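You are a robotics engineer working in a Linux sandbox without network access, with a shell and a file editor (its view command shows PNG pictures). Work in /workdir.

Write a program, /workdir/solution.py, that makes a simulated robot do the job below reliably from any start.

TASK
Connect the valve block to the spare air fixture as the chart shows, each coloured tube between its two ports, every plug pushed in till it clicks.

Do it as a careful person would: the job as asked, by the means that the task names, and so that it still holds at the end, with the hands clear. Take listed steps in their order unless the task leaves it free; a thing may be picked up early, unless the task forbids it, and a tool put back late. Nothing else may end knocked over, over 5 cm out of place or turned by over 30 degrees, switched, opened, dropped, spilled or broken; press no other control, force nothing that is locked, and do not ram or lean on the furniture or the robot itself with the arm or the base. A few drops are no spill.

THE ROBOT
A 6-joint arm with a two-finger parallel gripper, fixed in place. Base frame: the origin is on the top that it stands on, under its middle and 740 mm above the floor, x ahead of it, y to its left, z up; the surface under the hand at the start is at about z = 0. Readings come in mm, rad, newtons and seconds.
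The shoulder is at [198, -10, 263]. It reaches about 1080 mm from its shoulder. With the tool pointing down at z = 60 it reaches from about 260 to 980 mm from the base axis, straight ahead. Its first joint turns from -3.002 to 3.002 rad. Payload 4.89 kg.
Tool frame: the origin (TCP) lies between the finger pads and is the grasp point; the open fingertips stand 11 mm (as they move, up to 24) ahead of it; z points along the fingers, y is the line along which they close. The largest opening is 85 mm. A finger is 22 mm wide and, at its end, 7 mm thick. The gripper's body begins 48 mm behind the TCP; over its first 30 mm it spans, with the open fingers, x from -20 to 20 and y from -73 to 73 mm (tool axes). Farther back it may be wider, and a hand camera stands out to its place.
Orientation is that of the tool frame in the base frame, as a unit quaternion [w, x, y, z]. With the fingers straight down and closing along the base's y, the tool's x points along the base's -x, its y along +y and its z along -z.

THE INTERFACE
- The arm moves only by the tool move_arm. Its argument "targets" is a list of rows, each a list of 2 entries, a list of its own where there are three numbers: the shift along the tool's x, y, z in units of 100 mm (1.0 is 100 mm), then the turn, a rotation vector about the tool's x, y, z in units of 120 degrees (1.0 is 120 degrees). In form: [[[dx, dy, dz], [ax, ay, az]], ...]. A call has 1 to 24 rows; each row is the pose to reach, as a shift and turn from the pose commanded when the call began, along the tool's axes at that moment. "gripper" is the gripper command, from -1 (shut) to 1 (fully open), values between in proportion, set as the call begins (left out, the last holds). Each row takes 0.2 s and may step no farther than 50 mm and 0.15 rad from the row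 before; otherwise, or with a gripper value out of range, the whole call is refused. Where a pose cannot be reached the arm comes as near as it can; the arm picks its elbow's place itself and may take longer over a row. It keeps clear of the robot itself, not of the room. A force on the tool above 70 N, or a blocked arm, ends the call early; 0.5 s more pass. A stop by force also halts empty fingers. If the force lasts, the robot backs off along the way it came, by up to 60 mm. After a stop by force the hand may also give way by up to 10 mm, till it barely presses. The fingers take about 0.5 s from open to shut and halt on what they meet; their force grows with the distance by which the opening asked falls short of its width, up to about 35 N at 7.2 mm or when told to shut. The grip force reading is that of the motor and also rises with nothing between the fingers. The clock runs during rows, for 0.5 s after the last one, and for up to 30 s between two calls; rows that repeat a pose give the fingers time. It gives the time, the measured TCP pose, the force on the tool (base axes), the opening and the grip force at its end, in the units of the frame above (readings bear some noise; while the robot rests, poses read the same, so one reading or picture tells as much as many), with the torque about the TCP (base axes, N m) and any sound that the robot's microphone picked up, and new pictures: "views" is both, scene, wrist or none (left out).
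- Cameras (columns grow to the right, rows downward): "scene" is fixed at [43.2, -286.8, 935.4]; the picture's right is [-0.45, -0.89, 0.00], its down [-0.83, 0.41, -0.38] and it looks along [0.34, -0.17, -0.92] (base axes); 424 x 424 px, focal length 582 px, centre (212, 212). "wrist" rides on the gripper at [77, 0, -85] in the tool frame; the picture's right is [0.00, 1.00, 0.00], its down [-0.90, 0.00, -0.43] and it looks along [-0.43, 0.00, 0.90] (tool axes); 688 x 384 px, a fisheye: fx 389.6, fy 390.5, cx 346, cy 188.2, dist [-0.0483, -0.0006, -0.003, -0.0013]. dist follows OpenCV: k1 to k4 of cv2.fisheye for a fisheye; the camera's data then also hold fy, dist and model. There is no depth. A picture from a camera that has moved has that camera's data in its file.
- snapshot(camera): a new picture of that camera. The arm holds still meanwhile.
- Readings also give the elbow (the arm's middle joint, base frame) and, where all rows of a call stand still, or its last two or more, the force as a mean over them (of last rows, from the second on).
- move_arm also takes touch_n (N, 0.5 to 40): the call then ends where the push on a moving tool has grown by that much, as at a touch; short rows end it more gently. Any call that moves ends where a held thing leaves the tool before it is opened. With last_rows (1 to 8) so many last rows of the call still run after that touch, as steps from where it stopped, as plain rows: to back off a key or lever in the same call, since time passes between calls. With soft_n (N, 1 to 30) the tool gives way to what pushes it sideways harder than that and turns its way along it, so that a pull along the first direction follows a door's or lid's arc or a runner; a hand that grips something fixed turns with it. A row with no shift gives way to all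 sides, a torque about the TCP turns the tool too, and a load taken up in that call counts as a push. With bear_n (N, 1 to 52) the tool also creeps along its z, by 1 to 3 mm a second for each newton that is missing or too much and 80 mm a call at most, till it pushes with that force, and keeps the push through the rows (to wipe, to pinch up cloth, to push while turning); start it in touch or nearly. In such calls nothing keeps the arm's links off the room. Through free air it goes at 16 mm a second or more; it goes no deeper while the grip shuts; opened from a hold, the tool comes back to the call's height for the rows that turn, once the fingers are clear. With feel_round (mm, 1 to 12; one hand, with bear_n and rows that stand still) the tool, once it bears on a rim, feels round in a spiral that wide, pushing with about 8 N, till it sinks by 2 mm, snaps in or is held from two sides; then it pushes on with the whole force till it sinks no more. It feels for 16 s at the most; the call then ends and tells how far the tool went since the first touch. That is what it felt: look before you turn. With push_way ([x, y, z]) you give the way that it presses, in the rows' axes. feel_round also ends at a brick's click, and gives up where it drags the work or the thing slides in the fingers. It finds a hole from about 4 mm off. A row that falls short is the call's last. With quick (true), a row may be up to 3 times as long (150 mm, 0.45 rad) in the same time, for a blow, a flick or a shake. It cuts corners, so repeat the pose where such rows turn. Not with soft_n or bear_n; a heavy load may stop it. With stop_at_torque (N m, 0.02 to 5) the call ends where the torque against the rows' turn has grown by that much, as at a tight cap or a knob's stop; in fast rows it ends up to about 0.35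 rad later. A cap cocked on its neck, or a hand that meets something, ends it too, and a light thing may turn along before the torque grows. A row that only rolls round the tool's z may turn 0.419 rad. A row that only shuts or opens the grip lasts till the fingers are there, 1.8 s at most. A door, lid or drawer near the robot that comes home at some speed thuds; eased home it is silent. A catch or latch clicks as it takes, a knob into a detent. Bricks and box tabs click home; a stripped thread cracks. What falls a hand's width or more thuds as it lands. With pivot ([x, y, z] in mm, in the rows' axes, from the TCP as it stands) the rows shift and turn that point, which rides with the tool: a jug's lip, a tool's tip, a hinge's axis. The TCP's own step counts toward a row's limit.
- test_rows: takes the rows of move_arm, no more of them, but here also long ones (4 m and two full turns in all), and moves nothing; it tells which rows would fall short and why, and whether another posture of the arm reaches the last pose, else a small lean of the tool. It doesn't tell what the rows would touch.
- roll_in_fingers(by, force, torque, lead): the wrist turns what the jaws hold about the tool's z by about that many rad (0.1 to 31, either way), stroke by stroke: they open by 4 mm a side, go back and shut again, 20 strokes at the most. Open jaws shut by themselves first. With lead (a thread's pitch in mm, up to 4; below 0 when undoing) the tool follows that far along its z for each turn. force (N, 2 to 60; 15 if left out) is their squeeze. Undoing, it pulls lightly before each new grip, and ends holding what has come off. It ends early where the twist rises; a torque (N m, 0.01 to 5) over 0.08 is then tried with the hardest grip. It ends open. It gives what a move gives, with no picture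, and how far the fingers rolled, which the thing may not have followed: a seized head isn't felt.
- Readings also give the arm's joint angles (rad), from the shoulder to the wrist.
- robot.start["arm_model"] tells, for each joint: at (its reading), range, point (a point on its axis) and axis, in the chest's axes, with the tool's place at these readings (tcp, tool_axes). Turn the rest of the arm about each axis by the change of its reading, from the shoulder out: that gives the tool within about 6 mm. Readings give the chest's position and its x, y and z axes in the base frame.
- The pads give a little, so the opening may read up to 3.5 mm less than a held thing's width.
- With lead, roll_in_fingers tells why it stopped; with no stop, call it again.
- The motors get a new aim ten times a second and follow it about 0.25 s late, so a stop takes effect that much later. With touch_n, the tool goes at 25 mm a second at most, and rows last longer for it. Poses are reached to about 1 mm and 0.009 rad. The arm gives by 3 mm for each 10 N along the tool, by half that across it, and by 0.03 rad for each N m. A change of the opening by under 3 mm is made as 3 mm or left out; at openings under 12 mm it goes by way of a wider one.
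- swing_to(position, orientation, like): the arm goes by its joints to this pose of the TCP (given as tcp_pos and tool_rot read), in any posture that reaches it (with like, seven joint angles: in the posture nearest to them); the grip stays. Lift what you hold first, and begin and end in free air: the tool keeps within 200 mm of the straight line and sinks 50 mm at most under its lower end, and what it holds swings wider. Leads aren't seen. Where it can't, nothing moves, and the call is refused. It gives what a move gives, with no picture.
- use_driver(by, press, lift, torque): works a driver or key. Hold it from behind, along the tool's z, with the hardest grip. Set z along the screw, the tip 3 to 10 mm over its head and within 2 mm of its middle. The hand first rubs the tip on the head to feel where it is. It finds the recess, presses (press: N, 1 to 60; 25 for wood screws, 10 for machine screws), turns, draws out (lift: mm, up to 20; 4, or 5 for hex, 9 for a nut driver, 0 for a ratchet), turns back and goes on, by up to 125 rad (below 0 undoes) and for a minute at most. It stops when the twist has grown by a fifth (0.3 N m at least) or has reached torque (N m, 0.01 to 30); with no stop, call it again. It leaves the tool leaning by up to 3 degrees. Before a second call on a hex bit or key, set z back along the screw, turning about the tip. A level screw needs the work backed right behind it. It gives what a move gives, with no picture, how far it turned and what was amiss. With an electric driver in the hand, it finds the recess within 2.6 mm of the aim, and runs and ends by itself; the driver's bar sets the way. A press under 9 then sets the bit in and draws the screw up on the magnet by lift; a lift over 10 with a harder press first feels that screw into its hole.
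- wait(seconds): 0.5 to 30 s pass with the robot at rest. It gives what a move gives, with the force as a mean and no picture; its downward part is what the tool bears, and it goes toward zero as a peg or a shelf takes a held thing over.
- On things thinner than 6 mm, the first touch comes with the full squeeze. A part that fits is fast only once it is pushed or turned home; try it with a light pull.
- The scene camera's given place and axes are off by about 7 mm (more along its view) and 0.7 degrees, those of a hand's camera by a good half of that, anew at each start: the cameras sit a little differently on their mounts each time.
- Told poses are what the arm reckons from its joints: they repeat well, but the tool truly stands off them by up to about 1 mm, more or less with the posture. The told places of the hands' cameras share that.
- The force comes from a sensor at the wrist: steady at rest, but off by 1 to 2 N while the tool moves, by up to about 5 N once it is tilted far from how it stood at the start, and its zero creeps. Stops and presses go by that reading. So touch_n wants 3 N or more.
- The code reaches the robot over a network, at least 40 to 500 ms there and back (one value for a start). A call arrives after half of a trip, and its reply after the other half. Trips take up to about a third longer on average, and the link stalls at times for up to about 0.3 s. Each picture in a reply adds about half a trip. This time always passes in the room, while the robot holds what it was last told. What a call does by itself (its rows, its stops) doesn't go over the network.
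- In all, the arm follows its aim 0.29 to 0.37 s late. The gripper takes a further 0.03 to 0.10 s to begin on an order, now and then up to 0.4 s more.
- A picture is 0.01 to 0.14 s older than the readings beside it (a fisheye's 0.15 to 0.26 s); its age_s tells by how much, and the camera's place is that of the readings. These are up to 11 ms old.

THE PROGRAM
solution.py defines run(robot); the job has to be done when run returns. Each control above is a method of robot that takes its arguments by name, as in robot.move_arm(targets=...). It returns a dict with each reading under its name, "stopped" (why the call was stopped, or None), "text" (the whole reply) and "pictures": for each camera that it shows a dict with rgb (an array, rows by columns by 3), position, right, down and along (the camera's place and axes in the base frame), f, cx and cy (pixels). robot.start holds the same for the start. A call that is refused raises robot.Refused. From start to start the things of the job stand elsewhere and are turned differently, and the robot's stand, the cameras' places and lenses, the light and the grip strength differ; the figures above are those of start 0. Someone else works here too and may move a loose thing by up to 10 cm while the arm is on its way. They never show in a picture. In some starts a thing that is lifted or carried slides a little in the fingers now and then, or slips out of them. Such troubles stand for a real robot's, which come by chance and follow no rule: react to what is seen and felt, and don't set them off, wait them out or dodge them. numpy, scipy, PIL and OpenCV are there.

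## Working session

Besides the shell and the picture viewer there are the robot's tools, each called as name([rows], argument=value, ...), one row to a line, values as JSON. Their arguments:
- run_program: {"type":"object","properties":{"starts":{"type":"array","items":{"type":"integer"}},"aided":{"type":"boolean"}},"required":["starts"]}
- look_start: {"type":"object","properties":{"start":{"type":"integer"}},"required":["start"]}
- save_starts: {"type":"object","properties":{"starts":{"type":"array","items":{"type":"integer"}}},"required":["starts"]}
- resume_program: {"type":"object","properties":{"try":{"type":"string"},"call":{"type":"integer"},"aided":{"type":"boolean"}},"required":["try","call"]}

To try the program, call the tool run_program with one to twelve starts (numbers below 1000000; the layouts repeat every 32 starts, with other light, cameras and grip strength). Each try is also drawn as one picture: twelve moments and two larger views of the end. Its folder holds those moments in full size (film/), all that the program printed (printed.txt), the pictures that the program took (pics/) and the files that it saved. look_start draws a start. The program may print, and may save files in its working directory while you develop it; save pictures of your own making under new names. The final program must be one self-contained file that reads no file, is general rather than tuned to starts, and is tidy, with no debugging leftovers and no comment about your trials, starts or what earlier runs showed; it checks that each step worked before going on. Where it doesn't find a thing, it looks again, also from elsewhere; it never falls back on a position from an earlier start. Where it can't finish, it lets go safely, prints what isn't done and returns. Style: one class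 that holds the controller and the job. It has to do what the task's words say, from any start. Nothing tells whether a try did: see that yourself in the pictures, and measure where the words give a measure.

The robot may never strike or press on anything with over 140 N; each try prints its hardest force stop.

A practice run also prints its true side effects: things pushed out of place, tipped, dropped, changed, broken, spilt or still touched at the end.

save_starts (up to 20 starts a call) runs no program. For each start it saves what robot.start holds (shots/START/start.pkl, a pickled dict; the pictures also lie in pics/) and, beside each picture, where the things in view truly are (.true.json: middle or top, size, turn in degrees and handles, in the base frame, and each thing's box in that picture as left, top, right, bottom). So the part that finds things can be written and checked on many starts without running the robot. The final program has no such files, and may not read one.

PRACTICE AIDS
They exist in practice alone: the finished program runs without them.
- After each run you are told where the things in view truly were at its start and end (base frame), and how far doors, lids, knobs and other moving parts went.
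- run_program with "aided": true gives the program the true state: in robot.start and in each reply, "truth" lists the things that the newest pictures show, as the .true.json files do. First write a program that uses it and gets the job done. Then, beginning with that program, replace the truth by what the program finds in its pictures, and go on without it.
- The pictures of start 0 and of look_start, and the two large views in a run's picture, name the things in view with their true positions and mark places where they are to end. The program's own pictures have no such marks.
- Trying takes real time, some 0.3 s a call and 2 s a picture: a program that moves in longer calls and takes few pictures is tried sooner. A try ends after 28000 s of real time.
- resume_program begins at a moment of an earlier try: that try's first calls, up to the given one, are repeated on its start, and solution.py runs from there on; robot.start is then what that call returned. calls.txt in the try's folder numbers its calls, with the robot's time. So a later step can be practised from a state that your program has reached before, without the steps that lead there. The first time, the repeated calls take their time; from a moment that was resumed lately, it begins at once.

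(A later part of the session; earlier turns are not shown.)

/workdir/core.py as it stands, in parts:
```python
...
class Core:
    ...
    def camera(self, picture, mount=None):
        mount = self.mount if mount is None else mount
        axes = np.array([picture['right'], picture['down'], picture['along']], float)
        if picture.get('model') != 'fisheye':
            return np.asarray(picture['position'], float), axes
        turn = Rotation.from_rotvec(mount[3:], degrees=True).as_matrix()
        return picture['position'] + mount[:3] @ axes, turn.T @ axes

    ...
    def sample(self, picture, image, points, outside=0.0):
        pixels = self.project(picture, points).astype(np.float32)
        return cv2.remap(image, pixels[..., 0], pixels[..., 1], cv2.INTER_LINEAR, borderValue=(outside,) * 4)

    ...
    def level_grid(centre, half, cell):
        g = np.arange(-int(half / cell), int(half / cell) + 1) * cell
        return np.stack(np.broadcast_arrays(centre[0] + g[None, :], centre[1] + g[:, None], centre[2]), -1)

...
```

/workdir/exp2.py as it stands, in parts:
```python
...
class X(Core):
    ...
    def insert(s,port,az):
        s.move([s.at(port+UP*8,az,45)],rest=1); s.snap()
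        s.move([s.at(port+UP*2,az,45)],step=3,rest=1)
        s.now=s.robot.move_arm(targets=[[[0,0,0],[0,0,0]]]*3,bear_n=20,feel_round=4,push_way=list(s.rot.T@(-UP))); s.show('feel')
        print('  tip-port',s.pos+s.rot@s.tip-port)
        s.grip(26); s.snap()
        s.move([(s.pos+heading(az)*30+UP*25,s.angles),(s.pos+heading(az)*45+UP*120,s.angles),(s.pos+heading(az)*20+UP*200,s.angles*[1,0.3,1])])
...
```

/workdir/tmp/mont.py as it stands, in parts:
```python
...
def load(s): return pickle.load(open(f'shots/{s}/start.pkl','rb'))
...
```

```bash
cd /workdir; cat exp2.py; cat lib.py; cat tmp/m.py
```

```text
import pickle, json
np.set_printoptions(precision=1,suppress=True,linewidth=200)
class X(Core):
    def show(s,tag):
        o=s.now
        ex=[l[:90] for l in o['text'].split('\n') if not l.startswith(('time','tcp_pos','tool_rot','force:','wrist_t','finger','joint','elbow','chest','mean f'))]
        print(tag,'t',o['time'],s.pos,s.angles,'F',o['force'],'gap',o['finger_gap'],ex)
    def truth(s,col,cam='wrist'):
        o=s.robot.snapshot(camera=cam)
        return [t for t in o['truth'] if t['name']==col+' plug']
    def grip(s,mm): s.move([(s.pos,s.angles)],rest=1,gripper=max(-1,mm/42.5-1))
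    def pick(s,tip,d,depth):
        az=nearest_turn(bearing(d),110); el=np.degrees(np.arcsin(-d[2])); ang=np.array([az,el-45,0.]); R=frame(ang)
        u=(R[:,0]-R[:,2])/2**.5
        corner=tip-d*(22.5+depth)-u*depth
        p=corner-R@np.array([-11,0,24.])
        s.tip=R.T@(tip-p)
        s.move([(np.r_[s.pos[:2],max(s.pos[2],270)],s.angles),(np.r_[p[:2],270],ang),(p+UP*60,ang)],gripper=-0.35,rest=1); s.snap()
        s.move([(p+UP*20,ang)],rest=1); s.snap()
        s.move([(p,ang)],step=4,rest=1); s.snap()
        s.grip(0); s.show('grip'); s.snap()
    def at(s,tip,az,lean):
        ang=np.array([az,lean,0.]); return tip-frame(ang)@s.tip,ang
    def insert(s,port,az):
        s.move([s.at(port+UP*8,az,45)],rest=1); s.snap()
        s.move([s.at(port+UP*2,az,45)],step=3,rest=1)
        s.now=s.robot.move_arm(targets=[[[0,0,0],[0,0,0]]]*3,bear_n=20,feel_round=4,push_way=list(s.rot.T@(-UP))); s.show('feel')
        print('  tip-port',s.pos+s.rot@s.tip-port)
        s.grip(26); s.snap()
        s.move([(s.pos+heading(az)*30+UP*25,s.angles),(s.pos+heading(az)*45+UP*120,s.angles),(s.pos+heading(az)*20+UP*200,s.angles*[1,0.3,1])])
def run(robot):
    c=X(robot)
    c.mount=np.array([2.5,3.68,-7.15,0.05,0.58,0.26])
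    F={k:np.array([280,-373.4-36*i,52.7]) for i,k in enumerate('ABCDE')}; V={k+1:np.array([384.8,-373.5-36*k,56.7]) for k in range(5)}
    first={'white':([128,-315,6],183),'blue':([113,-635,6],165),'black':([157,-592,6],171),'red':([65,-232,6],183),'yellow':([149,-283,6],184)}
    for col,f,v,flop,l1,l2 in [('white','C',5,-62,190,0),('blue','D',2,-62,185,15),('black','E',4,-60,180,15),('red','B',1,62,200,0),('yellow','A',3,62,210,-15)]:
        print('==',col)
        cen,az=first[col]; d=heading(az)
        c.pick(np.array(cen)+20*d,d,5.3)
        P=F[f]; out=heading(flop)
        here=c.pos+c.rot@c.tip
        c.move([c.at(here+UP*100+[40,0,0],az,-45),c.at(here+UP*330+[120,0,0],az,-10),c.at(np.r_[(P+out*150)[:2],350],l1,30)]); c.show('high'); print(c.truth(col,'scene'))
        c.move([c.at(P+out*150+UP*90,l1,45)],step=20); c.show('low'); print(c.truth(col,'scene'))
        c.move([c.at(P+out*110+UP*40,l1,45),c.at(P+UP*25,l1,45)],step=15); c.show('over'); print(c.truth(col,'scene'))
        c.insert(P,l1)
        T=c.truth(col,'scene'); 
        c.move([c.view_of(np.r_[(P+out*210)[:2],10],nearest_turn(flop+90,110),-10,330)],rest=1)
        T=[t for t in c.truth(col) if np.hypot(*(t['centre']-P)[:2])>30]; print(T)
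        t=T[0]; h=heading(t['yaw']+90); h*=np.sign(h@(t['centre']-P)); tl=np.radians(min(t['tilt'],180-t['tilt']))
        d=h*np.sin(tl)-UP*np.cos(tl); tip=np.array(t['centre'])+20*d
        c.pick(tip,d,min(9,5.3+(90-np.degrees(tl))/5))
        a0=c.angles[0]; Q=V[v]; al=bearing(Q-P); fl=bearing(tip-P)
        base=np.r_[P[:2],0]
        stops=[c.at(base+heading(fl)*215+UP*80,a0,c.angles[1]),c.at(base+heading(fl)*205+UP*170,fl,-25),c.at(base+heading(fl)*175+UP*250,fl,-45)]
        stops+=[c.at(base+heading(a)*175+UP*250,a,-45) for a in np.linspace(fl,al,5)[1:]]
        c.move(stops,step=20); c.show('swung'); c.robot.snapshot(camera='scene')
        r=np.linalg.norm((Q-P)[:2])
        c.move([c.at(base+heading(al)*(r+55)+UP*170,(al+l2)/2,0),c.at(base+heading(al)*(r+20)+UP*110,l2,35),c.at(Q+UP*25,l2,45)],step=20); c.show('over2'); c.robot.snapshot(camera='scene')
        c.insert(Q,l2)
        c.move([c.view_of(np.array([332,-445,100]),90,10,330)],rest=1); print(c.truth(col))
import numpy as np, cv2, json
from PIL import Image
def loadpic(path):
    d=json.load(open(path[:-4]+'.json'))
    d={k:(np.array(v) if isinstance(v,list) else v) for k,v in d.items()}
    d['rgb']=np.array(Image.open(path).convert('RGB'))
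    return d
def axes(p): return np.array([p['right'],p['down'],p['along']],float)
def proj(p,X):
    c=(np.asarray(X,float)-p['position'])@axes(p).T
    if p.get('model')=='fisheye':
        r=np.hypot(c[...,0],c[...,1]); th=np.arctan2(r,c[...,2]); k=p['dist']
        td=th*(1+k[0]*th**2+k[1]*th**4+k[2]*th**6+k[3]*th**8); s=td/np.maximum(r,1e-9)
        return np.stack([p['f']*c[...,0]*s+p['cx'],p['fy']*c[...,1]*s+p['cy']],-1)
    return np.stack([p['f']*c[...,0]/c[...,2]+p['cx'],p['f']*c[...,1]/c[...,2]+p['cy']],-1)
def ray(p,uv):
    uv=np.asarray(uv,float)
    x=(uv[...,0]-p['cx'])/p['f']; y=(uv[...,1]-p['cy'])/p.get('fy',p['f'])
    if p.get('model')=='fisheye':
        td=np.hypot(x,y); th=td.copy(); k=p['dist']
        for _ in range(12): th=td/(1+k[0]*th**2+k[1]*th**4+k[2]*th**6+k[3]*th**8)
        s=np.sin(th)/np.maximum(td,1e-9); c=np.stack([x*s,y*s,np.cos(th)],-1)
    else:
        c=np.stack([x,y,np.ones_like(x)],-1); c/=np.linalg.norm(c,axis=-1,keepdims=True)
    return c@axes(p)
def onplane(p,uv,z):
    r=ray(p,uv); return p['position']+r*((z-p['position'][2])/r[...,2])[...,None]
def tri(obs):
    A=np.zeros((3,3)); b=np.zeros(3)
    for p,uv in obs:
        r=ray(p,uv); M=np.eye(3)-np.outer(r,r); A+=M; b+=M@p['position']
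    X=np.linalg.solve(A,b)
    return X,[np.round(proj(p,X)-uv,1) for p,uv in obs]
import sys, numpy as np, cv2
from PIL import Image
# usage: m.py out cols scale files...
out=sys.argv[1]; cols=int(sys.argv[2]); sc=float(sys.argv[3]); fs=sys.argv[4:]
ims=[]
for f in fs:
    im=np.array(Image.open(f).convert('RGB'))
    if sc!=1: im=cv2.resize(im,None,fx=sc,fy=sc,interpolation=cv2.INTER_CUBIC if sc>1 else cv2.INTER_AREA)
    cv2.putText(im,f.split('/')[-1][:-4],(3,14),0,0.5,(255,0,255),1)
    ims.append(im)
H=max(i.shape[0] for i in ims); W=max(i.shape[1] for i in ims)
rows=(len(ims)+cols-1)//cols
M=np.zeros((rows*H,cols*W,3),np.uint8)
for k,i in enumerate(ims):
    M[k//cols*H:k//cols*H+i.shape[0],k%cols*W:k%cols*W+i.shape[1]]=i
Image.fromarray(M).save(out)
```

View /workdir/runs/010_start0/film.png

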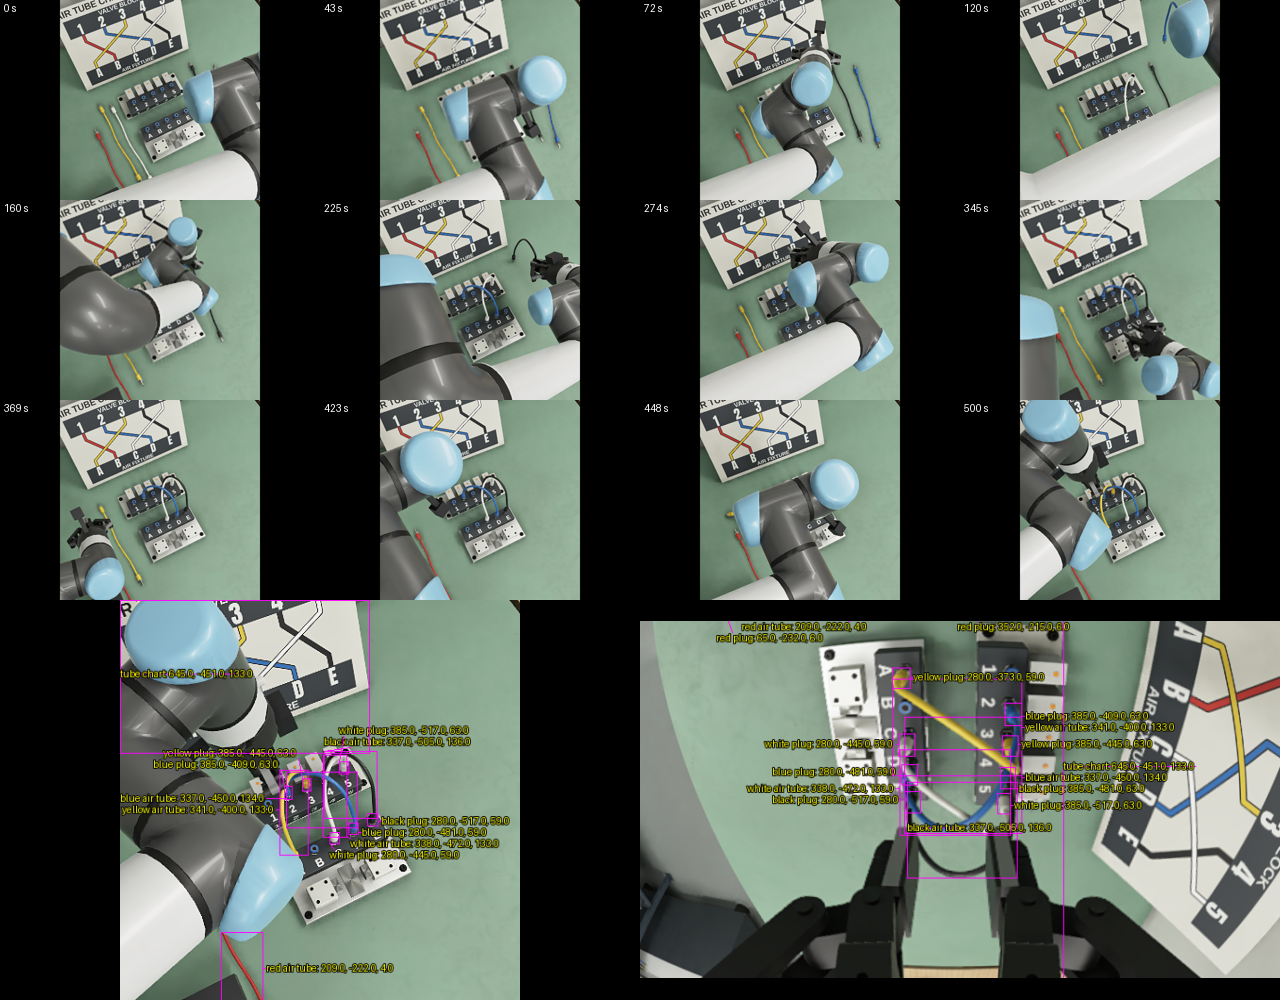

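```bash
cd /workdir; ls shots/0 shots/0/pics; python3 - <<'E'
import json
t=json.load(open('shots/0/pics/000_scene.true.json'))
print(json.dumps(t)[:3500])
E
ls runs/010_start0/pics | head -100
```

```text
shots/0:
pics
start.pkl

shots/0/pics:
000_scene.json
000_scene.png
000_scene.true.json
000_wrist.json
000_wrist.png
000_wrist.true.json
{"time_s": 0.0, "things": [{"name": "red air tube", "centre": [209.0, -222.0, 4.0], "corners": [[84.0, -231.0, 6.0], [333.0, -216.0, 6.0], [333.0, -216.0, 6.0], [84.0, -231.0, 6.0]], "top_z": 6.0, "box": [83, 294, 137, 399]}, {"name": "red plug", "centre": [352.0, -215.0, 6.0], "size": [14.0, 12.0, 40.0], "yaw": -87.0, "tilt": 90, "foot_top_z": [0.0, 12.0], "box": [72, 273, 87, 296]}, {"name": "red plug", "centre": [65.0, -232.0, 6.0], "size": [14.0, 12.0, 40.0], "yaw": -87.0, "tilt": 90, "foot_top_z": [0.0, 12.0]}, {"name": "blue air tube", "centre": [251.0, -675.0, 4.0], "corners": [[372.0, -706.0, 6.0], [372.0, -706.0, 6.0], [131.0, -640.0, 6.0], [131.0, -640.0, 6.0]], "top_z": 6.0}, {"name": "blue plug", "centre": [391.0, -711.0, 6.0], "size": [14.0, 12.0, 40.0], "yaw": -105.0, "tilt": 90, "foot_top_z": [0.0, 12.0], "box": [325, 136, 334, 146]}, {"name": "blue plug", "centre": [113.0, -635.0, 6.0], "size": [14.0, 12.0, 40.0], "yaw": -105.0, "tilt": 90, "foot_top_z": [0.0, 12.0]}, {"name": "yellow air tube", "centre": [293.0, -270.0, 4.0], "corners": [[168.0, -281.0, 6.0], [417.0, -263.0, 6.0], [417.0, -263.0, 6.0], [168.0, -281.0, 6.0]], "top_z": 6.0, "box": [90, 237, 165, 370]}, {"name": "yellow plug", "centre": [436.0, -262.0, 6.0], "size": [14.0, 12.0, 40.0], "yaw": -86.0, "tilt": 90, "foot_top_z": [0.0, 12.0], "box": [80, 218, 94, 239]}, {"name": "yellow plug", "centre": [149.0, -283.0, 6.0], "size": [14.0, 12.0, 40.0], "yaw":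 -86.0, "tilt": 90, "foot_top_z": [0.0, 12.0], "box": [161, 368, 175, 386]}, {"name": "black air tube", "centre": [299.0, -615.0, 4.0], "corners": [[423.0, -632.0, 6.0], [423.0, -632.0, 6.0], [175.0, -594.0, 6.0], [175.0, -594.0, 6.0]], "top_z": 6.0, "box": [281, 148, 289, 161]}, {"name": "black plug", "centre": [441.0, -634.0, 6.0], "size": [14.0, 12.0, 40.0], "yaw": -99.0, "tilt": 90, "foot_top_z": [0.0, 12.0], "box": [274, 130, 286, 150]}, {"name": "black plug", "centre": [157.0, -592.0, 6.0], "size": [14.0, 12.0, 40.0], "yaw": -99.0, "tilt": 90, "foot_top_z": [0.0, 12.0]}, {"name": "white air tube", "centre": [272.0, -305.0, 4.0], "corners": [[147.0, -314.0, 6.0], [397.0, -300.0, 6.0], [397.0, -300.0, 6.0], [147.0, -314.0, 6.0]], "top_z": 6.0, "box": [115, 238, 190, 373]}, {"name": "white plug", "centre": [416.0, -299.0, 6.0], "size": [14.0, 12.0, 40.0], "yaw": -87.0, "tilt": 90, "foot_top_z": [0.0, 12.0], "box": [105, 219, 119, 241]}, {"name": "white plug", "centre": [128.0, -315.0, 6.0], "size": [14.0, 12.0, 40.0], "yaw": -87.0, "tilt": 90, "foot_top_z": [0.0, 12.0], "box": [186, 371, 196, 379]}]}
000_scene.json
000_scene.png
000_wrist.json
000_wrist.png
002_wrist.json
002_wrist.png
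005_wrist.json
005_wrist.png
007_wrist.json
007_wrist.png
010_wrist.json
010_wrist.png
013_scene.json
013_scene.png
015_scene.json
015_scene.png
017_scene.json
017_scene.png
019_wrist.json
019_wrist.png
024_wrist.json
024_wrist.png
027_scene.json
027_scene.png
031_wrist.json
031_wrist.png
034_wrist.json
034_wrist.png
036_wrist.json
036_wrist.png
039_wrist.json
039_wrist.png
041_wrist.json
041_wrist.png
044_scene.json
044_scene.png
047_scene.json
047_scene.png
049_wrist.json
049_wrist.png
054_wrist.json
054_wrist.png
058_wrist.json
058_wrist.png
062_wrist.json
062_wrist.png
064_wrist.json
064_wrist.png
067_wrist.json
067_wrist.png
069_wrist.json
069_wrist.png
072_scene.json
072_scene.png
074_scene.json
074_scene.png
076_scene.json
076_scene.png
078_wrist.json
078_wrist.png
083_wrist.json
083_wrist.png
085_scene.json
085_scene.png
089_wrist.json
089_wrist.png
091_wrist.json
091_wrist.png
094_wrist.json
094_wrist.png
096_wrist.json
096_wrist.png
098_wrist.json
098_wrist.png
102_scene.json
102_scene.png
104_scene.json
104_scene.png
106_wrist.json
106_wrist.png
111_wrist.json
111_wrist.png
114_wrist.json
114_wrist.png
118_wrist.json
118_wrist.png
120_wrist.json
120_wrist.png
122_wrist.json
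122_wrist.png
124_wrist.json
124_wrist.png
127_scene.json
127_scene.png
129_scene.json
129_scene.png
131_scene.json
131_scene.png
133_wrist.json
133_wrist.png
```

```bash
cd /workdir; python3 tmp/m.py tmp/a.png 2 1 runs/010_start0/pics/{002,005,031,034,036,041,058,089}_wrist.png; python3 - <<'E'
import pickle
d=pickle.load(open('/workdir/runs/009_start1/survey.pkl','rb'))
print(d.keys()); print(len(d['pics']), len(d['more']), type(d['more'][0]))
m=d['more'][0]
print(m.keys() if isinstance(m,dict) else [type(x) for x in m])
E
```

```text
dict_keys(['pics', 'more', 'ports', 'mount', 'rows'])
6 4 <class 'dict'>
dict_keys(['position', 'right', 'down', 'along', 'f', 'cx', 'cy', 'fy', 'dist', 'model', 'age_s', 'rgb', 'truth'])
```

View /workdir/tmp/a.png

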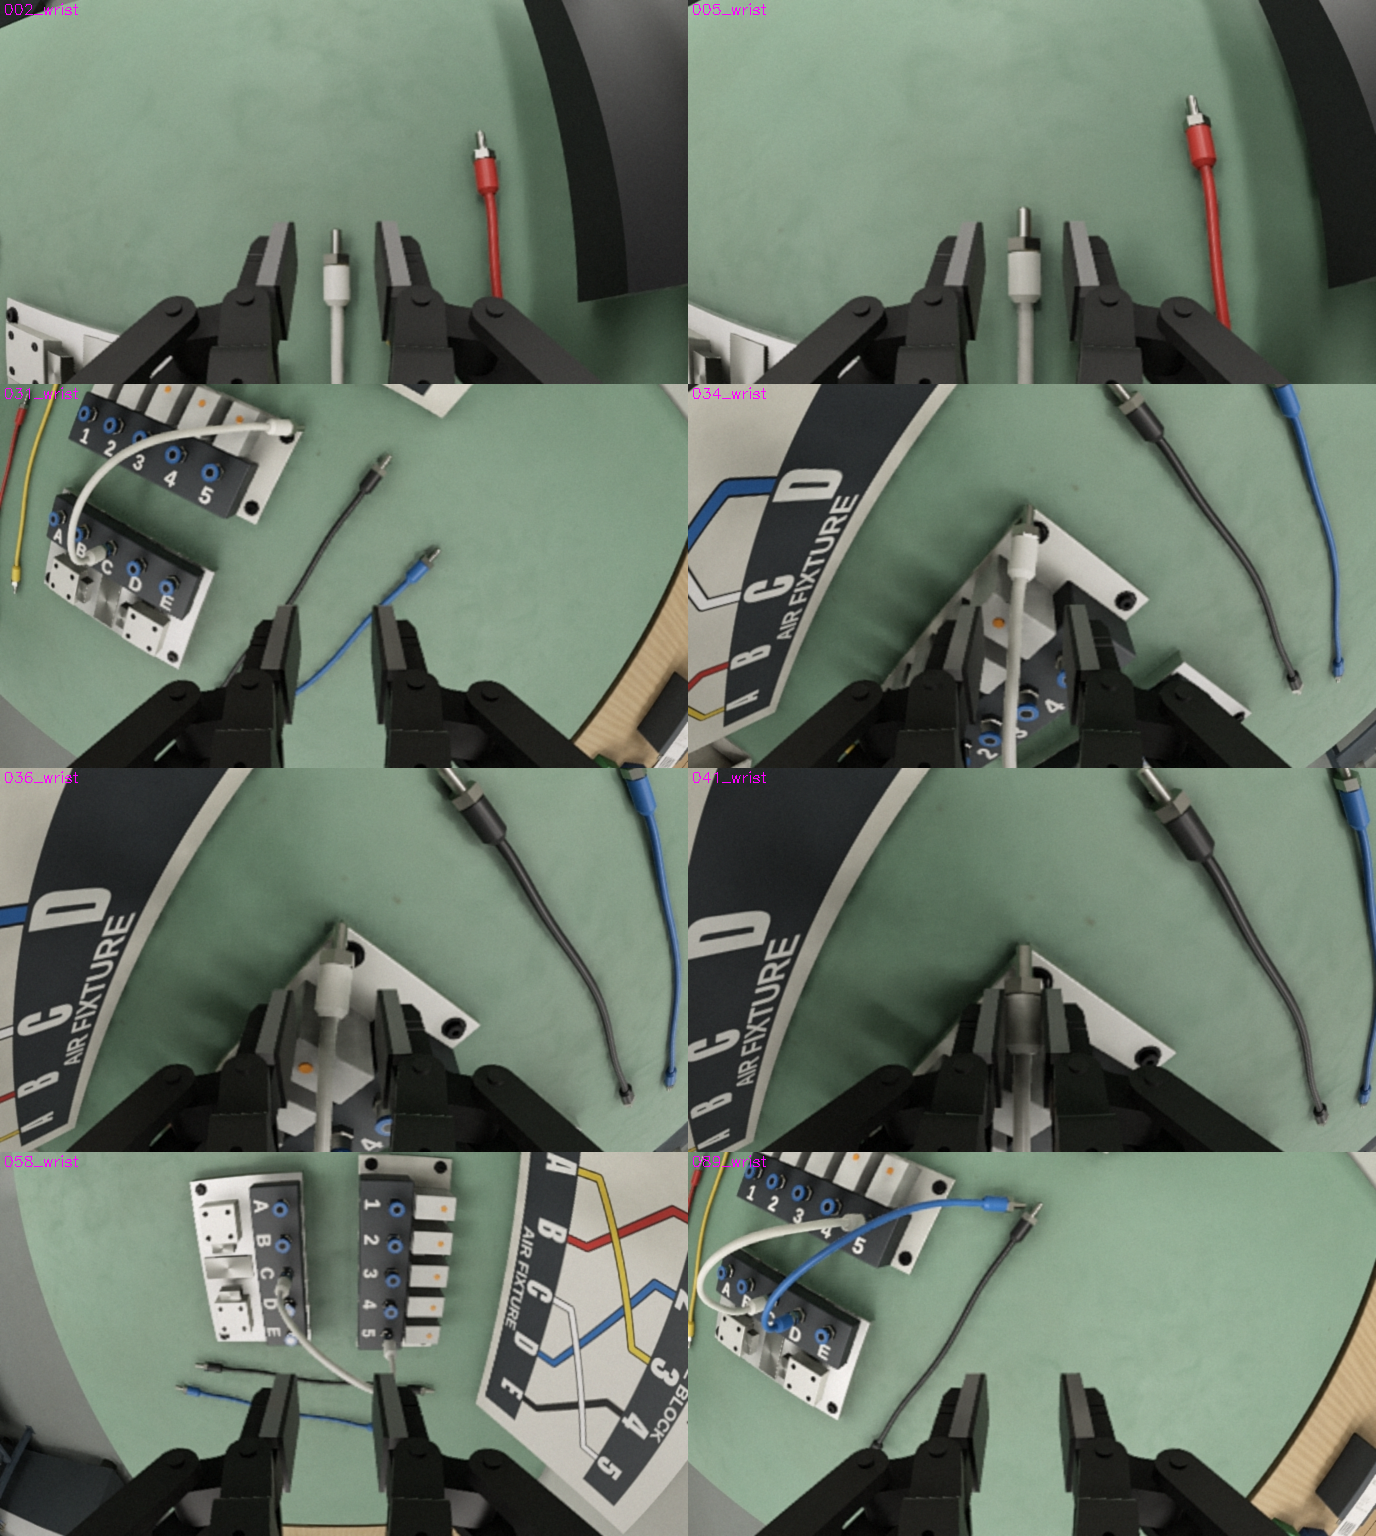

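```bash
cd /workdir; python3 - <<'E'
import pickle, numpy as np
np.set_printoptions(precision=1,suppress=True)
s=pickle.load(open('shots/0/start.pkl','rb'))
print(s.keys())
m=s['arm_model']
print(m if len(str(m))<2500 else str(m)[:2500])
from PIL import Image
d=pickle.load(open('runs/009_start1/survey.pkl','rb'))
for i,p in enumerate(d['more']): Image.fromarray(p['rgb']).save(f'tmp/more{i}.png'); print(p['position'],p['along'])
E
python3 tmp/m.py tmp/a.png 2 1 tmp/more?.png
```

```text
dict_keys(['stopped', 'text', 'time', 'tcp_pos', 'tool_rot', 'force', 'wrist_torque', 'finger_gap', 'finger_force', 'joint angles', 'elbow', 'chest position', 'chest axes', 'pictures', 'arm_model'])
{'at': [-1.6448, 0.21834, 0.0, 1.75004, 1.96803, 1.57097, -1.64497], 'range': [[-2.96706, 2.96706], [-1.65806, 1.95477], [0.0, 0.0], [0.03491, 2.86234], [-1.15192, 4.76475], [-2.96706, 2.96706], [-3.05433, 3.05433]], 'point': [[60.0, 0.0, 0.0], [197.6, -10.2, 0.0], [197.6, -10.2, 0.0], [60.2, -92.3, 414.9], [33.4, -452.8, 263.2], [160.1, -462.2, 263.2], [152.7, -561.8, 163.2]], 'axis': [[0.0, 0.0, 1.0], [0.9973, -0.074, 0.0], [0.0, 0.0, 0.0], [0.9973, -0.074, 0.0], [-0.9973, 0.074, 0.0], [0.074, 0.9973, 0.0003], [-0.0001, 0.0003, -1.0]], 'slides': [False, False, False, False, False, False, False], 'tcp': [152.7, -561.8, 21.1], 'tool_axes': [[-1.0, -0.0001, 0.0001], [-0.0001, 1.0, 0.0003], [-0.0001, 0.0003, -1.0]]}
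[ 334.7 -349.7  381.6] [ 0. -0. -1.]
[ 345.4 -349.3  383.3] [ 0.1 -0.  -1. ]
[ 344.7 -781.1  380.2] [ 0.1  0.  -1. ]
[ 373.9 -549.9  392.6] [ 0.6 -0.  -0.8]
```

View /workdir/tmp/a.png

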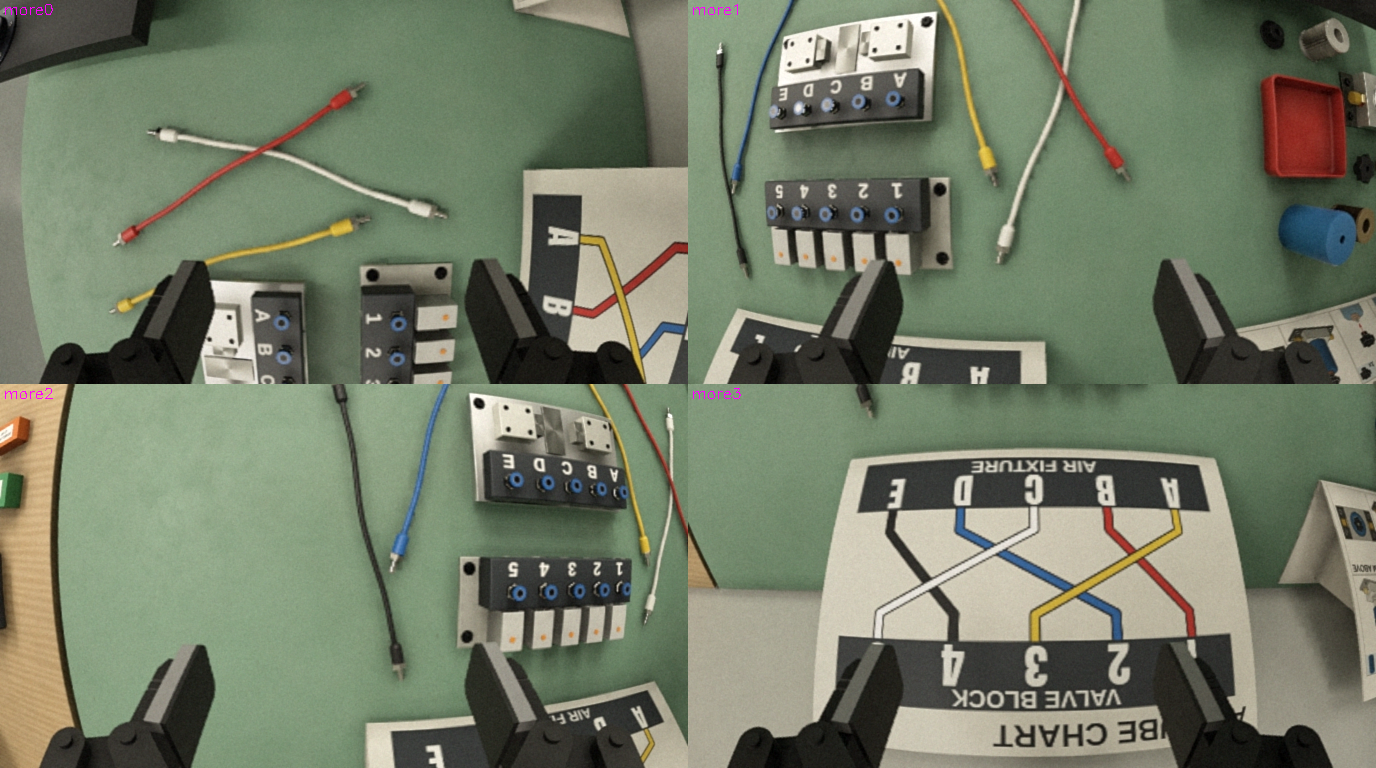

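```bash
cd /workdir; cat > tmp/per.py <<'E'
import sys; sys.path.insert(0,'/workdir')
from core import *
from scipy.optimize import linear_sum_assignment
HUES = {'red': (1.0, -0.13), 'blue': (-0.57, 0.43), 'yellow': (0.13, -0.95)}
COLOURS = ('red', 'blue', 'yellow', 'black', 'white')
def ramp(x, low, high):
    return np.clip((x - low) / (high - low), 0.0, 1.0)
def pointing(azimuth, dip):
    a, e = np.radians(azimuth), np.radians(dip)
    return np.stack(np.broadcast_arrays(np.cos(a) * np.cos(e), np.sin(a) * np.cos(e), -np.sin(e)), -1)
def unit(v):
    return v / np.linalg.norm(v, axis=-1, keepdims=True)
PLUG_PARTS = ((0.0, 14.0, 2.5), (14.0, 38.7, 6.5), (38.0, 99.0, 3.0))
PROBES = {'sleeve': ((22, 26, 30, 34), (-4.3, 4.3)), 'beside sleeve': ((20, 25, 30, 35), (-9.5, 9.5)),
          'tube': ((45, 49, 53, 57, 61), (0.0,)), 'beside tube': ((44, 49, 54), (-6.5, 6.5)),
          'nut': ((16.5,), (-3.0, 0.0, 3.0)), 'beside stem': ((4, 9), (-6.0, 6.0)), 'ahead': ((-6, -11, -16), (0.0,))}
class P(Core):
    def maps(self, picture):
        if 'maps' in picture:
            return picture['maps']
        tone = np.log(cv2.GaussianBlur(picture['rgb'].astype(np.float32), (0, 0), 0.6) + 8.0)
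        hue, light = tone[..., [0, 2]] - tone[..., 1:2], tone.mean(2)
        mat = (hue.sum(2) < -0.25) & (np.abs(hue[..., 0] - hue[..., 1]) < 0.35) & (light > 3.8)
        hue = hue - np.median(hue[mat], axis=0)
        off = np.linalg.norm(hue, axis=2)
        mat = (mat & (off < 0.07)).astype(np.float32)
        usual = np.median(light[mat > 0])
        light = light - (cv2.GaussianBlur(light * mat, (0, 0), 14) + 0.02 * usual) / (cv2.GaussianBlur(mat, (0, 0), 14) + 0.02)
        tint = hue - np.float32([0.19, 0.15])
        strength = np.linalg.norm(tint, axis=2)
        maps = {}
        for name, ideal in HUES.items():
            along = tint @ unit(np.float32(ideal))
            maps[name] = ramp(along / np.linalg.norm(ideal), 0.2, 0.65) * ramp(along / (strength + 1e-3), 0.7, 0.88)
        plain = ramp(strength, 0.4, 0.28)
        maps['black'] = plain * ramp(light, -0.35, -0.8)
        maps['white'] = ramp(strength, 0.22, 0.1) * ramp(light, -0.35, 0.0)
        maps['thing'] = np.maximum(ramp(off, 0.07, 0.17), ramp(light, -0.45, -0.8))
        seen = np.ones_like(light)
        seen[255:, :225] = 0; seen[255:, 465:] = 0
        if picture.get('narrow'): seen[212:, :318] = 0; seen[212:, 374:] = 0
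        picture['maps'] = {name: np.dstack([maps[name] * seen, maps['thing'] * seen, seen]).astype(np.float32) for name in COLOURS}
        return picture['maps']

    def gather(self, picture, colour, points):
        flat = points.reshape(-1, points.shape[-2], 3)
        return self.sample(picture, self.maps(picture)[colour], flat).reshape(points.shape)

    def facing(self, picture, tip, way, back, side):
        across = unit(np.cross(way, tip - self.camera(picture)[0]))
        return tip[..., None, :] - way[..., None, :] * back[:, None] + across[..., None, :] * side[:, None]

    def likeness(self, pictures, colour, tip, way):
        spots = [(name, s, w) for name, (backs, sides) in PROBES.items() for s in backs for w in sides]
        names, back, side = (np.array(column) for column in zip(*spots))
        total, count = 0.0, 0.0
        for picture in pictures:
            got = self.gather(picture, colour, self.facing(picture, tip, way, back, side))
            own = {name: got[..., names == name, 0].mean(-1) for name in PROBES}
            score = ((own['sleeve'] - own['beside sleeve']).clip(0) * (own['tube'] - own['beside tube']).clip(0) ** 0.5
                     * (1 - own['beside stem']) * (1 - 0.7 * own['ahead']) * (0.5 + 0.5 * got[..., names == 'nut', 1].mean(-1)))
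            seen = got[..., 2].mean(-1) > 0.85
            total, count = total + score * seen, count + seen
        return total / np.maximum(count, 2.0)

    def fit_plug(self, pictures, colour, plug, lying=False):
        back, side = (g.ravel() for g in np.meshgrid(np.arange(5.0, 56.0, 1.0), np.arange(-10.0, 10.1, 1.0)))
        for blur in (1.0, 0.5):
            views = []
            for picture in pictures:
                way = pointing(*plug[3:])
                points = self.facing(picture, plug[:3] + 28.0 * way, way, back, side)
                own, thing, seen = self.gather(picture, colour, points).T
                place = self.camera(picture)[0]
                views.append((place, unit(points - place), np.where(back > 23, own, thing), (seen > 0.99) * np.where(back > 23, 1.0, 0.5)))

            def misfit(x):
                way, parts = pointing(*x[3:]), []
                for place, rays, shown, weight in views:
                    origin, cos = place - x[:3] - 28.0 * way, -rays @ way
                    nearest = origin + rays * ((-(origin @ way) * cos - rays @ origin) / (1 - cos ** 2))[:, None]
                    s = -nearest @ way
                    w, sin = np.sqrt(np.maximum((nearest ** 2).sum(1) - s ** 2, 0.0)), np.sqrt(1 - cos ** 2)
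                    outside = np.min([np.maximum(w - r, (np.abs(s - (a + b) / 2) - (b - a) / 2) * sin
                                                 - np.sqrt(np.maximum(r * r - w * w, 0.0)) * np.abs(cos)) for a, b, r in PLUG_PARTS], 0)
                    parts.append(weight * (0.5 - 0.5 * np.tanh(0.5 * outside / blur) - shown))
                return np.concatenate(parts + [[50.0 * lying * (x[2] - 6.2), 20.0 * lying * x[4]], 0.02 * (x - plug)])

            plug = least_squares(misfit, plug, x_scale=[1, 1, 1, 3, 3], max_nfev=15).x
        return plug

    def find_plugs(self, pictures, colour, centre, half, top):
        cell = 2.0
        radius = np.linalg.norm(self.level_grid(np.zeros(3), 16.0, cell), axis=-1)
        rim, halo = (radius > 2.5) & (radius < 6.0), (radius > 11.0) & (radius < 16.5)
        kernel = (rim / rim.sum() - halo / halo.sum()).astype(np.float32)
        grids = np.array([self.level_grid(np.r_[centre[:2], z], half, cell) for z in np.arange(6.5, top, 6.0)])
        blobs = []
        for grid in grids:
            got = sum(self.gather(picture, colour, grid) for picture in pictures)
            blobs.append(cv2.filter2D((got[..., 0] / np.maximum(got[..., 2], 2.0)) ** 2, -1, kernel))
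        blobs = np.array(blobs)
        peaks = (blobs == ndimage.maximum_filter(blobs, (3, 5, 5))) & (blobs > 0.15)
        spots = grids[peaks][np.argsort(-blobs[peaks])[:60]]
        turns = np.array([(az, dip) for dip in np.arange(-15.0, min(top, 80.0), 15.0) for az in np.arange(0.0, 360.0, 10.0)])
        ways = pointing(*turns.T)
        guesses = []
        for spot in spots:
            slides = np.array([-4.0, 0.0, 4.0])[:, None, None]
            scores = self.likeness(pictures, colour, spot + (28.0 + slides) * ways, ways + 0 * slides)
            i, j = np.unravel_index(scores.argmax(), scores.shape)
            guesses.append((scores[i, j], np.r_[spot + slides[i, 0] * ways[j], turns[j]]))
        found = []
        for score, plug in sorted(guesses, key=lambda guess: -guess[0])[:6]:
            if score > 0.1 and all(np.linalg.norm(plug[:3] - other[:3]) > 12.0 for _, other in found):
                plug = self.fit_plug(pictures, colour, plug)
                way = pointing(*plug[3:])
                found.append((float(self.likeness(pictures, colour, plug[:3] + 28.0 * way, way)), plug))
        return sorted(found, key=lambda f: -f[0])
E
cat > tmp/t1.py <<'E'
import sys,pickle,time; sys.path.insert(0,'/workdir/tmp')
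from per import *
from PIL import Image
np.set_printoptions(precision=1,suppress=True,linewidth=200)
class R: start={}
for st in (0,1):
    d=pickle.load(open(f'/workdir/runs/009_start{st}/survey.pkl','rb'))
    c=P(R); c.mount=d['mount']
    pics=d['pics']+d['more']
    T={}
    for p in d['more']:
        for t in p['truth']:
            if 'plug' in t['name']: T[(t['name'],tuple(t['centre']))]=t
    if st==1:
        ims=[]
        for p in (d['more'][0],d['more'][2]):
            m=c.maps(p); ims.append(np.vstack([p['rgb'],(np.dstack([m['red'][...,0]+m['yellow'][...,0],m['yellow'][...,0],m['blue'][...,0]]).clip(0,1)*255).astype(np.uint8),(np.dstack([m['white'][...,0],m['white'][...,1]*.4,m['black'][...,0]])*255).astype(np.uint8)]))
        Image.fromarray(np.hstack(ims)).save('/workdir/tmp/a.png')
    for col in COLOURS:
        t0=time.time(); f=c.find_plugs(pics,col,d['ports'].mean((0,1)),380,14)
        print(st,col,round(time.time()-t0,1))
        for s,p in f: print('   %.2f'%s,p[:3]+8*pointing(*p[3:]),p[3:])
        print('   truth',[(k[1],t['yaw']+90) for k,t in T.items() if k[0].startswith(col)])
E
python3 tmp/t1.py
```

```text
0 red 6.2
   0.98 [  63.4 -232.4    6.2] [184.1  -1.6]
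   0.98 [ 352.5 -215.8    5.7] [ 2.6 -0.2]
   0.03 [ 265.1 -220.6    2.4] [183.2   2.9]
   0.03 [ 270.8 -220.7    2.6] [183.9   3.1]
   0.02 [ 150.7 -226.9    2.6] [363.7   2.9]
   0.00 [ 705.7 -344.4   31.7] [ 47.6 -34.9]
   truth [((352.0, -215.0, 6.0), 3.0), ((65.0, -232.0, 6.0), 3.0)]
0 blue 3.8
   0.87 [ 390.4 -711.9    4.2] [344.4   0.8]
   0.49 [ 110.  -636.8    0.7] [168.    4.3]
   0.07 [ 191.5 -658.3   -1. ] [342.4   5.7]
   0.06 [ 314.9 -692.5   -0.6] [167.    6.8]
   0.06 [ 303.6 -689.8   -0.6] [167.7   5.2]
   truth [((391.0, -711.0, 6.0), -15.0), ((113.0, -635.0, 6.0), -15.0)]
0 yellow 4.1
   0.98 [ 435.4 -262.6    5.7] [ 3.4 -0.7]
   0.98 [ 435.1 -262.6    5.8] [ 3.7 -1.2]
   0.97 [ 149.6 -282.9    5.7] [185.1  -1.9]
   0.13 [ 360.  -267.4    2.4] [183.5   3.7]
   0.13 [ 320.7 -264.8    2.7] [ 3.8 -0.3]
   0.11 [ 350.5 -267.3    1.8] [182.    3.6]
   truth [((436.0, -262.0, 6.0), 4.0), ((149.0, -283.0, 6.0), 4.0)]
0 black 4.7
   0.66 [ 443.6 -634.6    1.9] [350.6   2.7]
   0.65 [ 443.5 -634.6    2. ] [-9.6  2.6]
   0.52 [ 155.1 -591.6    2. ] [172.7  -2.5]
   0.08 [ 642.  -640.5  -23.1] [246.6  54. ]
   0.00 [ 596.4 -644.1   -3.8] [194.9  -3.9]
   truth [((441.0, -634.0, 6.0), -9.0), ((157.0, -592.0, 6.0), -9.0)]
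0 white 5.3
   0.98 [ 415.  -299.3    6.3] [3.4 0.6]
   0.76 [ 128.  -315.7    6.7] [183.3  -0. ]
   0.29 [ 521.5 -355.2    8.6] [271.3   1.4]
   0.19 [ 521.8 -347.3    8.4] [272.1   1.5]
   0.19 [ 522.1 -326.5    8.4] [87.8 -0.5]
   0.10 [ 522.6 -260.6   12.3] [ 90.3 -18.8]
   truth [((416.0, -299.0, 6.0), 3.0), ((128.0, -315.0, 6.0), 3.0)]
1 red 4.0
   0.99 [ 342.7 -260.2    4.5] [36.5  4.9]
   0.95 [  92.5 -407.     4.6] [208.9   1. ]
   0.18 [ 259.8 -316.3    5.7] [211.9   1.4]
   0.01 [ 160.1 -369.7    2. ] [28.6  3.8]
   truth [((342.0, -261.0, 6.0), 36.0), ((93.0, -406.0, 6.0), 29.0)]
1 blue 4.6
   0.98 [  79.4 -632.6    6.4] [166.3   6.5]
   0.91 [ 351.1 -725.1    5.1] [341.7  -1.1]
   0.09 [ 179.1 -674.1    0. ] [161.4   0.8]
   0.08 [ 163.8 -666.8    0.5] [158.7  -0.4]
   0.07 [ 278.2 -701.6    0.2] [162.7   6. ]
   0.07 [ 150.1 -663.2   -5.9] [328.9  20.1]
   truth [((350.0, -725.0, 6.0), -19.0), ((77.0, -633.0, 6.0), -19.0)]
1 yellow 4.5
   0.99 [ 343.2 -388.1    5.3] [18.3 -0.7]
   0.98 [  77.3 -490.9    5.1] [204.7   1.6]
   0.09 [ 169.1 -440.4   -0.7] [203.    3.1]
   0.08 [ 162.1 -444.9    1.5] [205.2  -0. ]
   0.05 [ 121.8 -468.4    1.5] [206.9   2.2]
   0.00 [ 620.7 -345.2   -2.4] [102.3  35.4]
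   truth [((344.0, -388.0, 6.0), 19.0), ((76.0, -490.0, 6.0), 26.0)]
1 black 5.6
   0.72 [ 461.5 -722.2    5. ] [11.4 -2.1]
   0.55 [ 176.6 -782.4    0.8] [192.8  -1.2]
   0.14 [ 399.  -457.4   26.7] [95.2  0.1]
   0.13 [ 700.1 -682.7   15.3] [29.2  3.5]
   0.08 [ 674.3 -679.4   38.9] [ 58.3 -35.2]
   0.00 [ 626.  -738.6  -14. ] [192.5  -4.7]
   truth [((459.0, -723.0, 6.0), 12.0), ((177.0, -782.0, 6.0), 12.0)]
1 white 4.5
   0.95 [ 419.7 -375.1    6.1] [342.4  -0.1]
   0.93 [ 144.5 -295.3    5.9] [170.8  -0.6]
   0.14 [ 532.8 -396.4    7.1] [275.    3.5]
   0.14 [ 531.9 -429.9    8.7] [270.5  -4. ]
   0.13 [ 531.9 -669.7    9. ] [271.2   2.2]
   0.03 [ 196.6 -475.6   29. ] [84.3 -0.4]
   truth [((421.0, -376.0, 6.0), -17.0), ((145.0, -294.0, 6.0), -10.0)]
```

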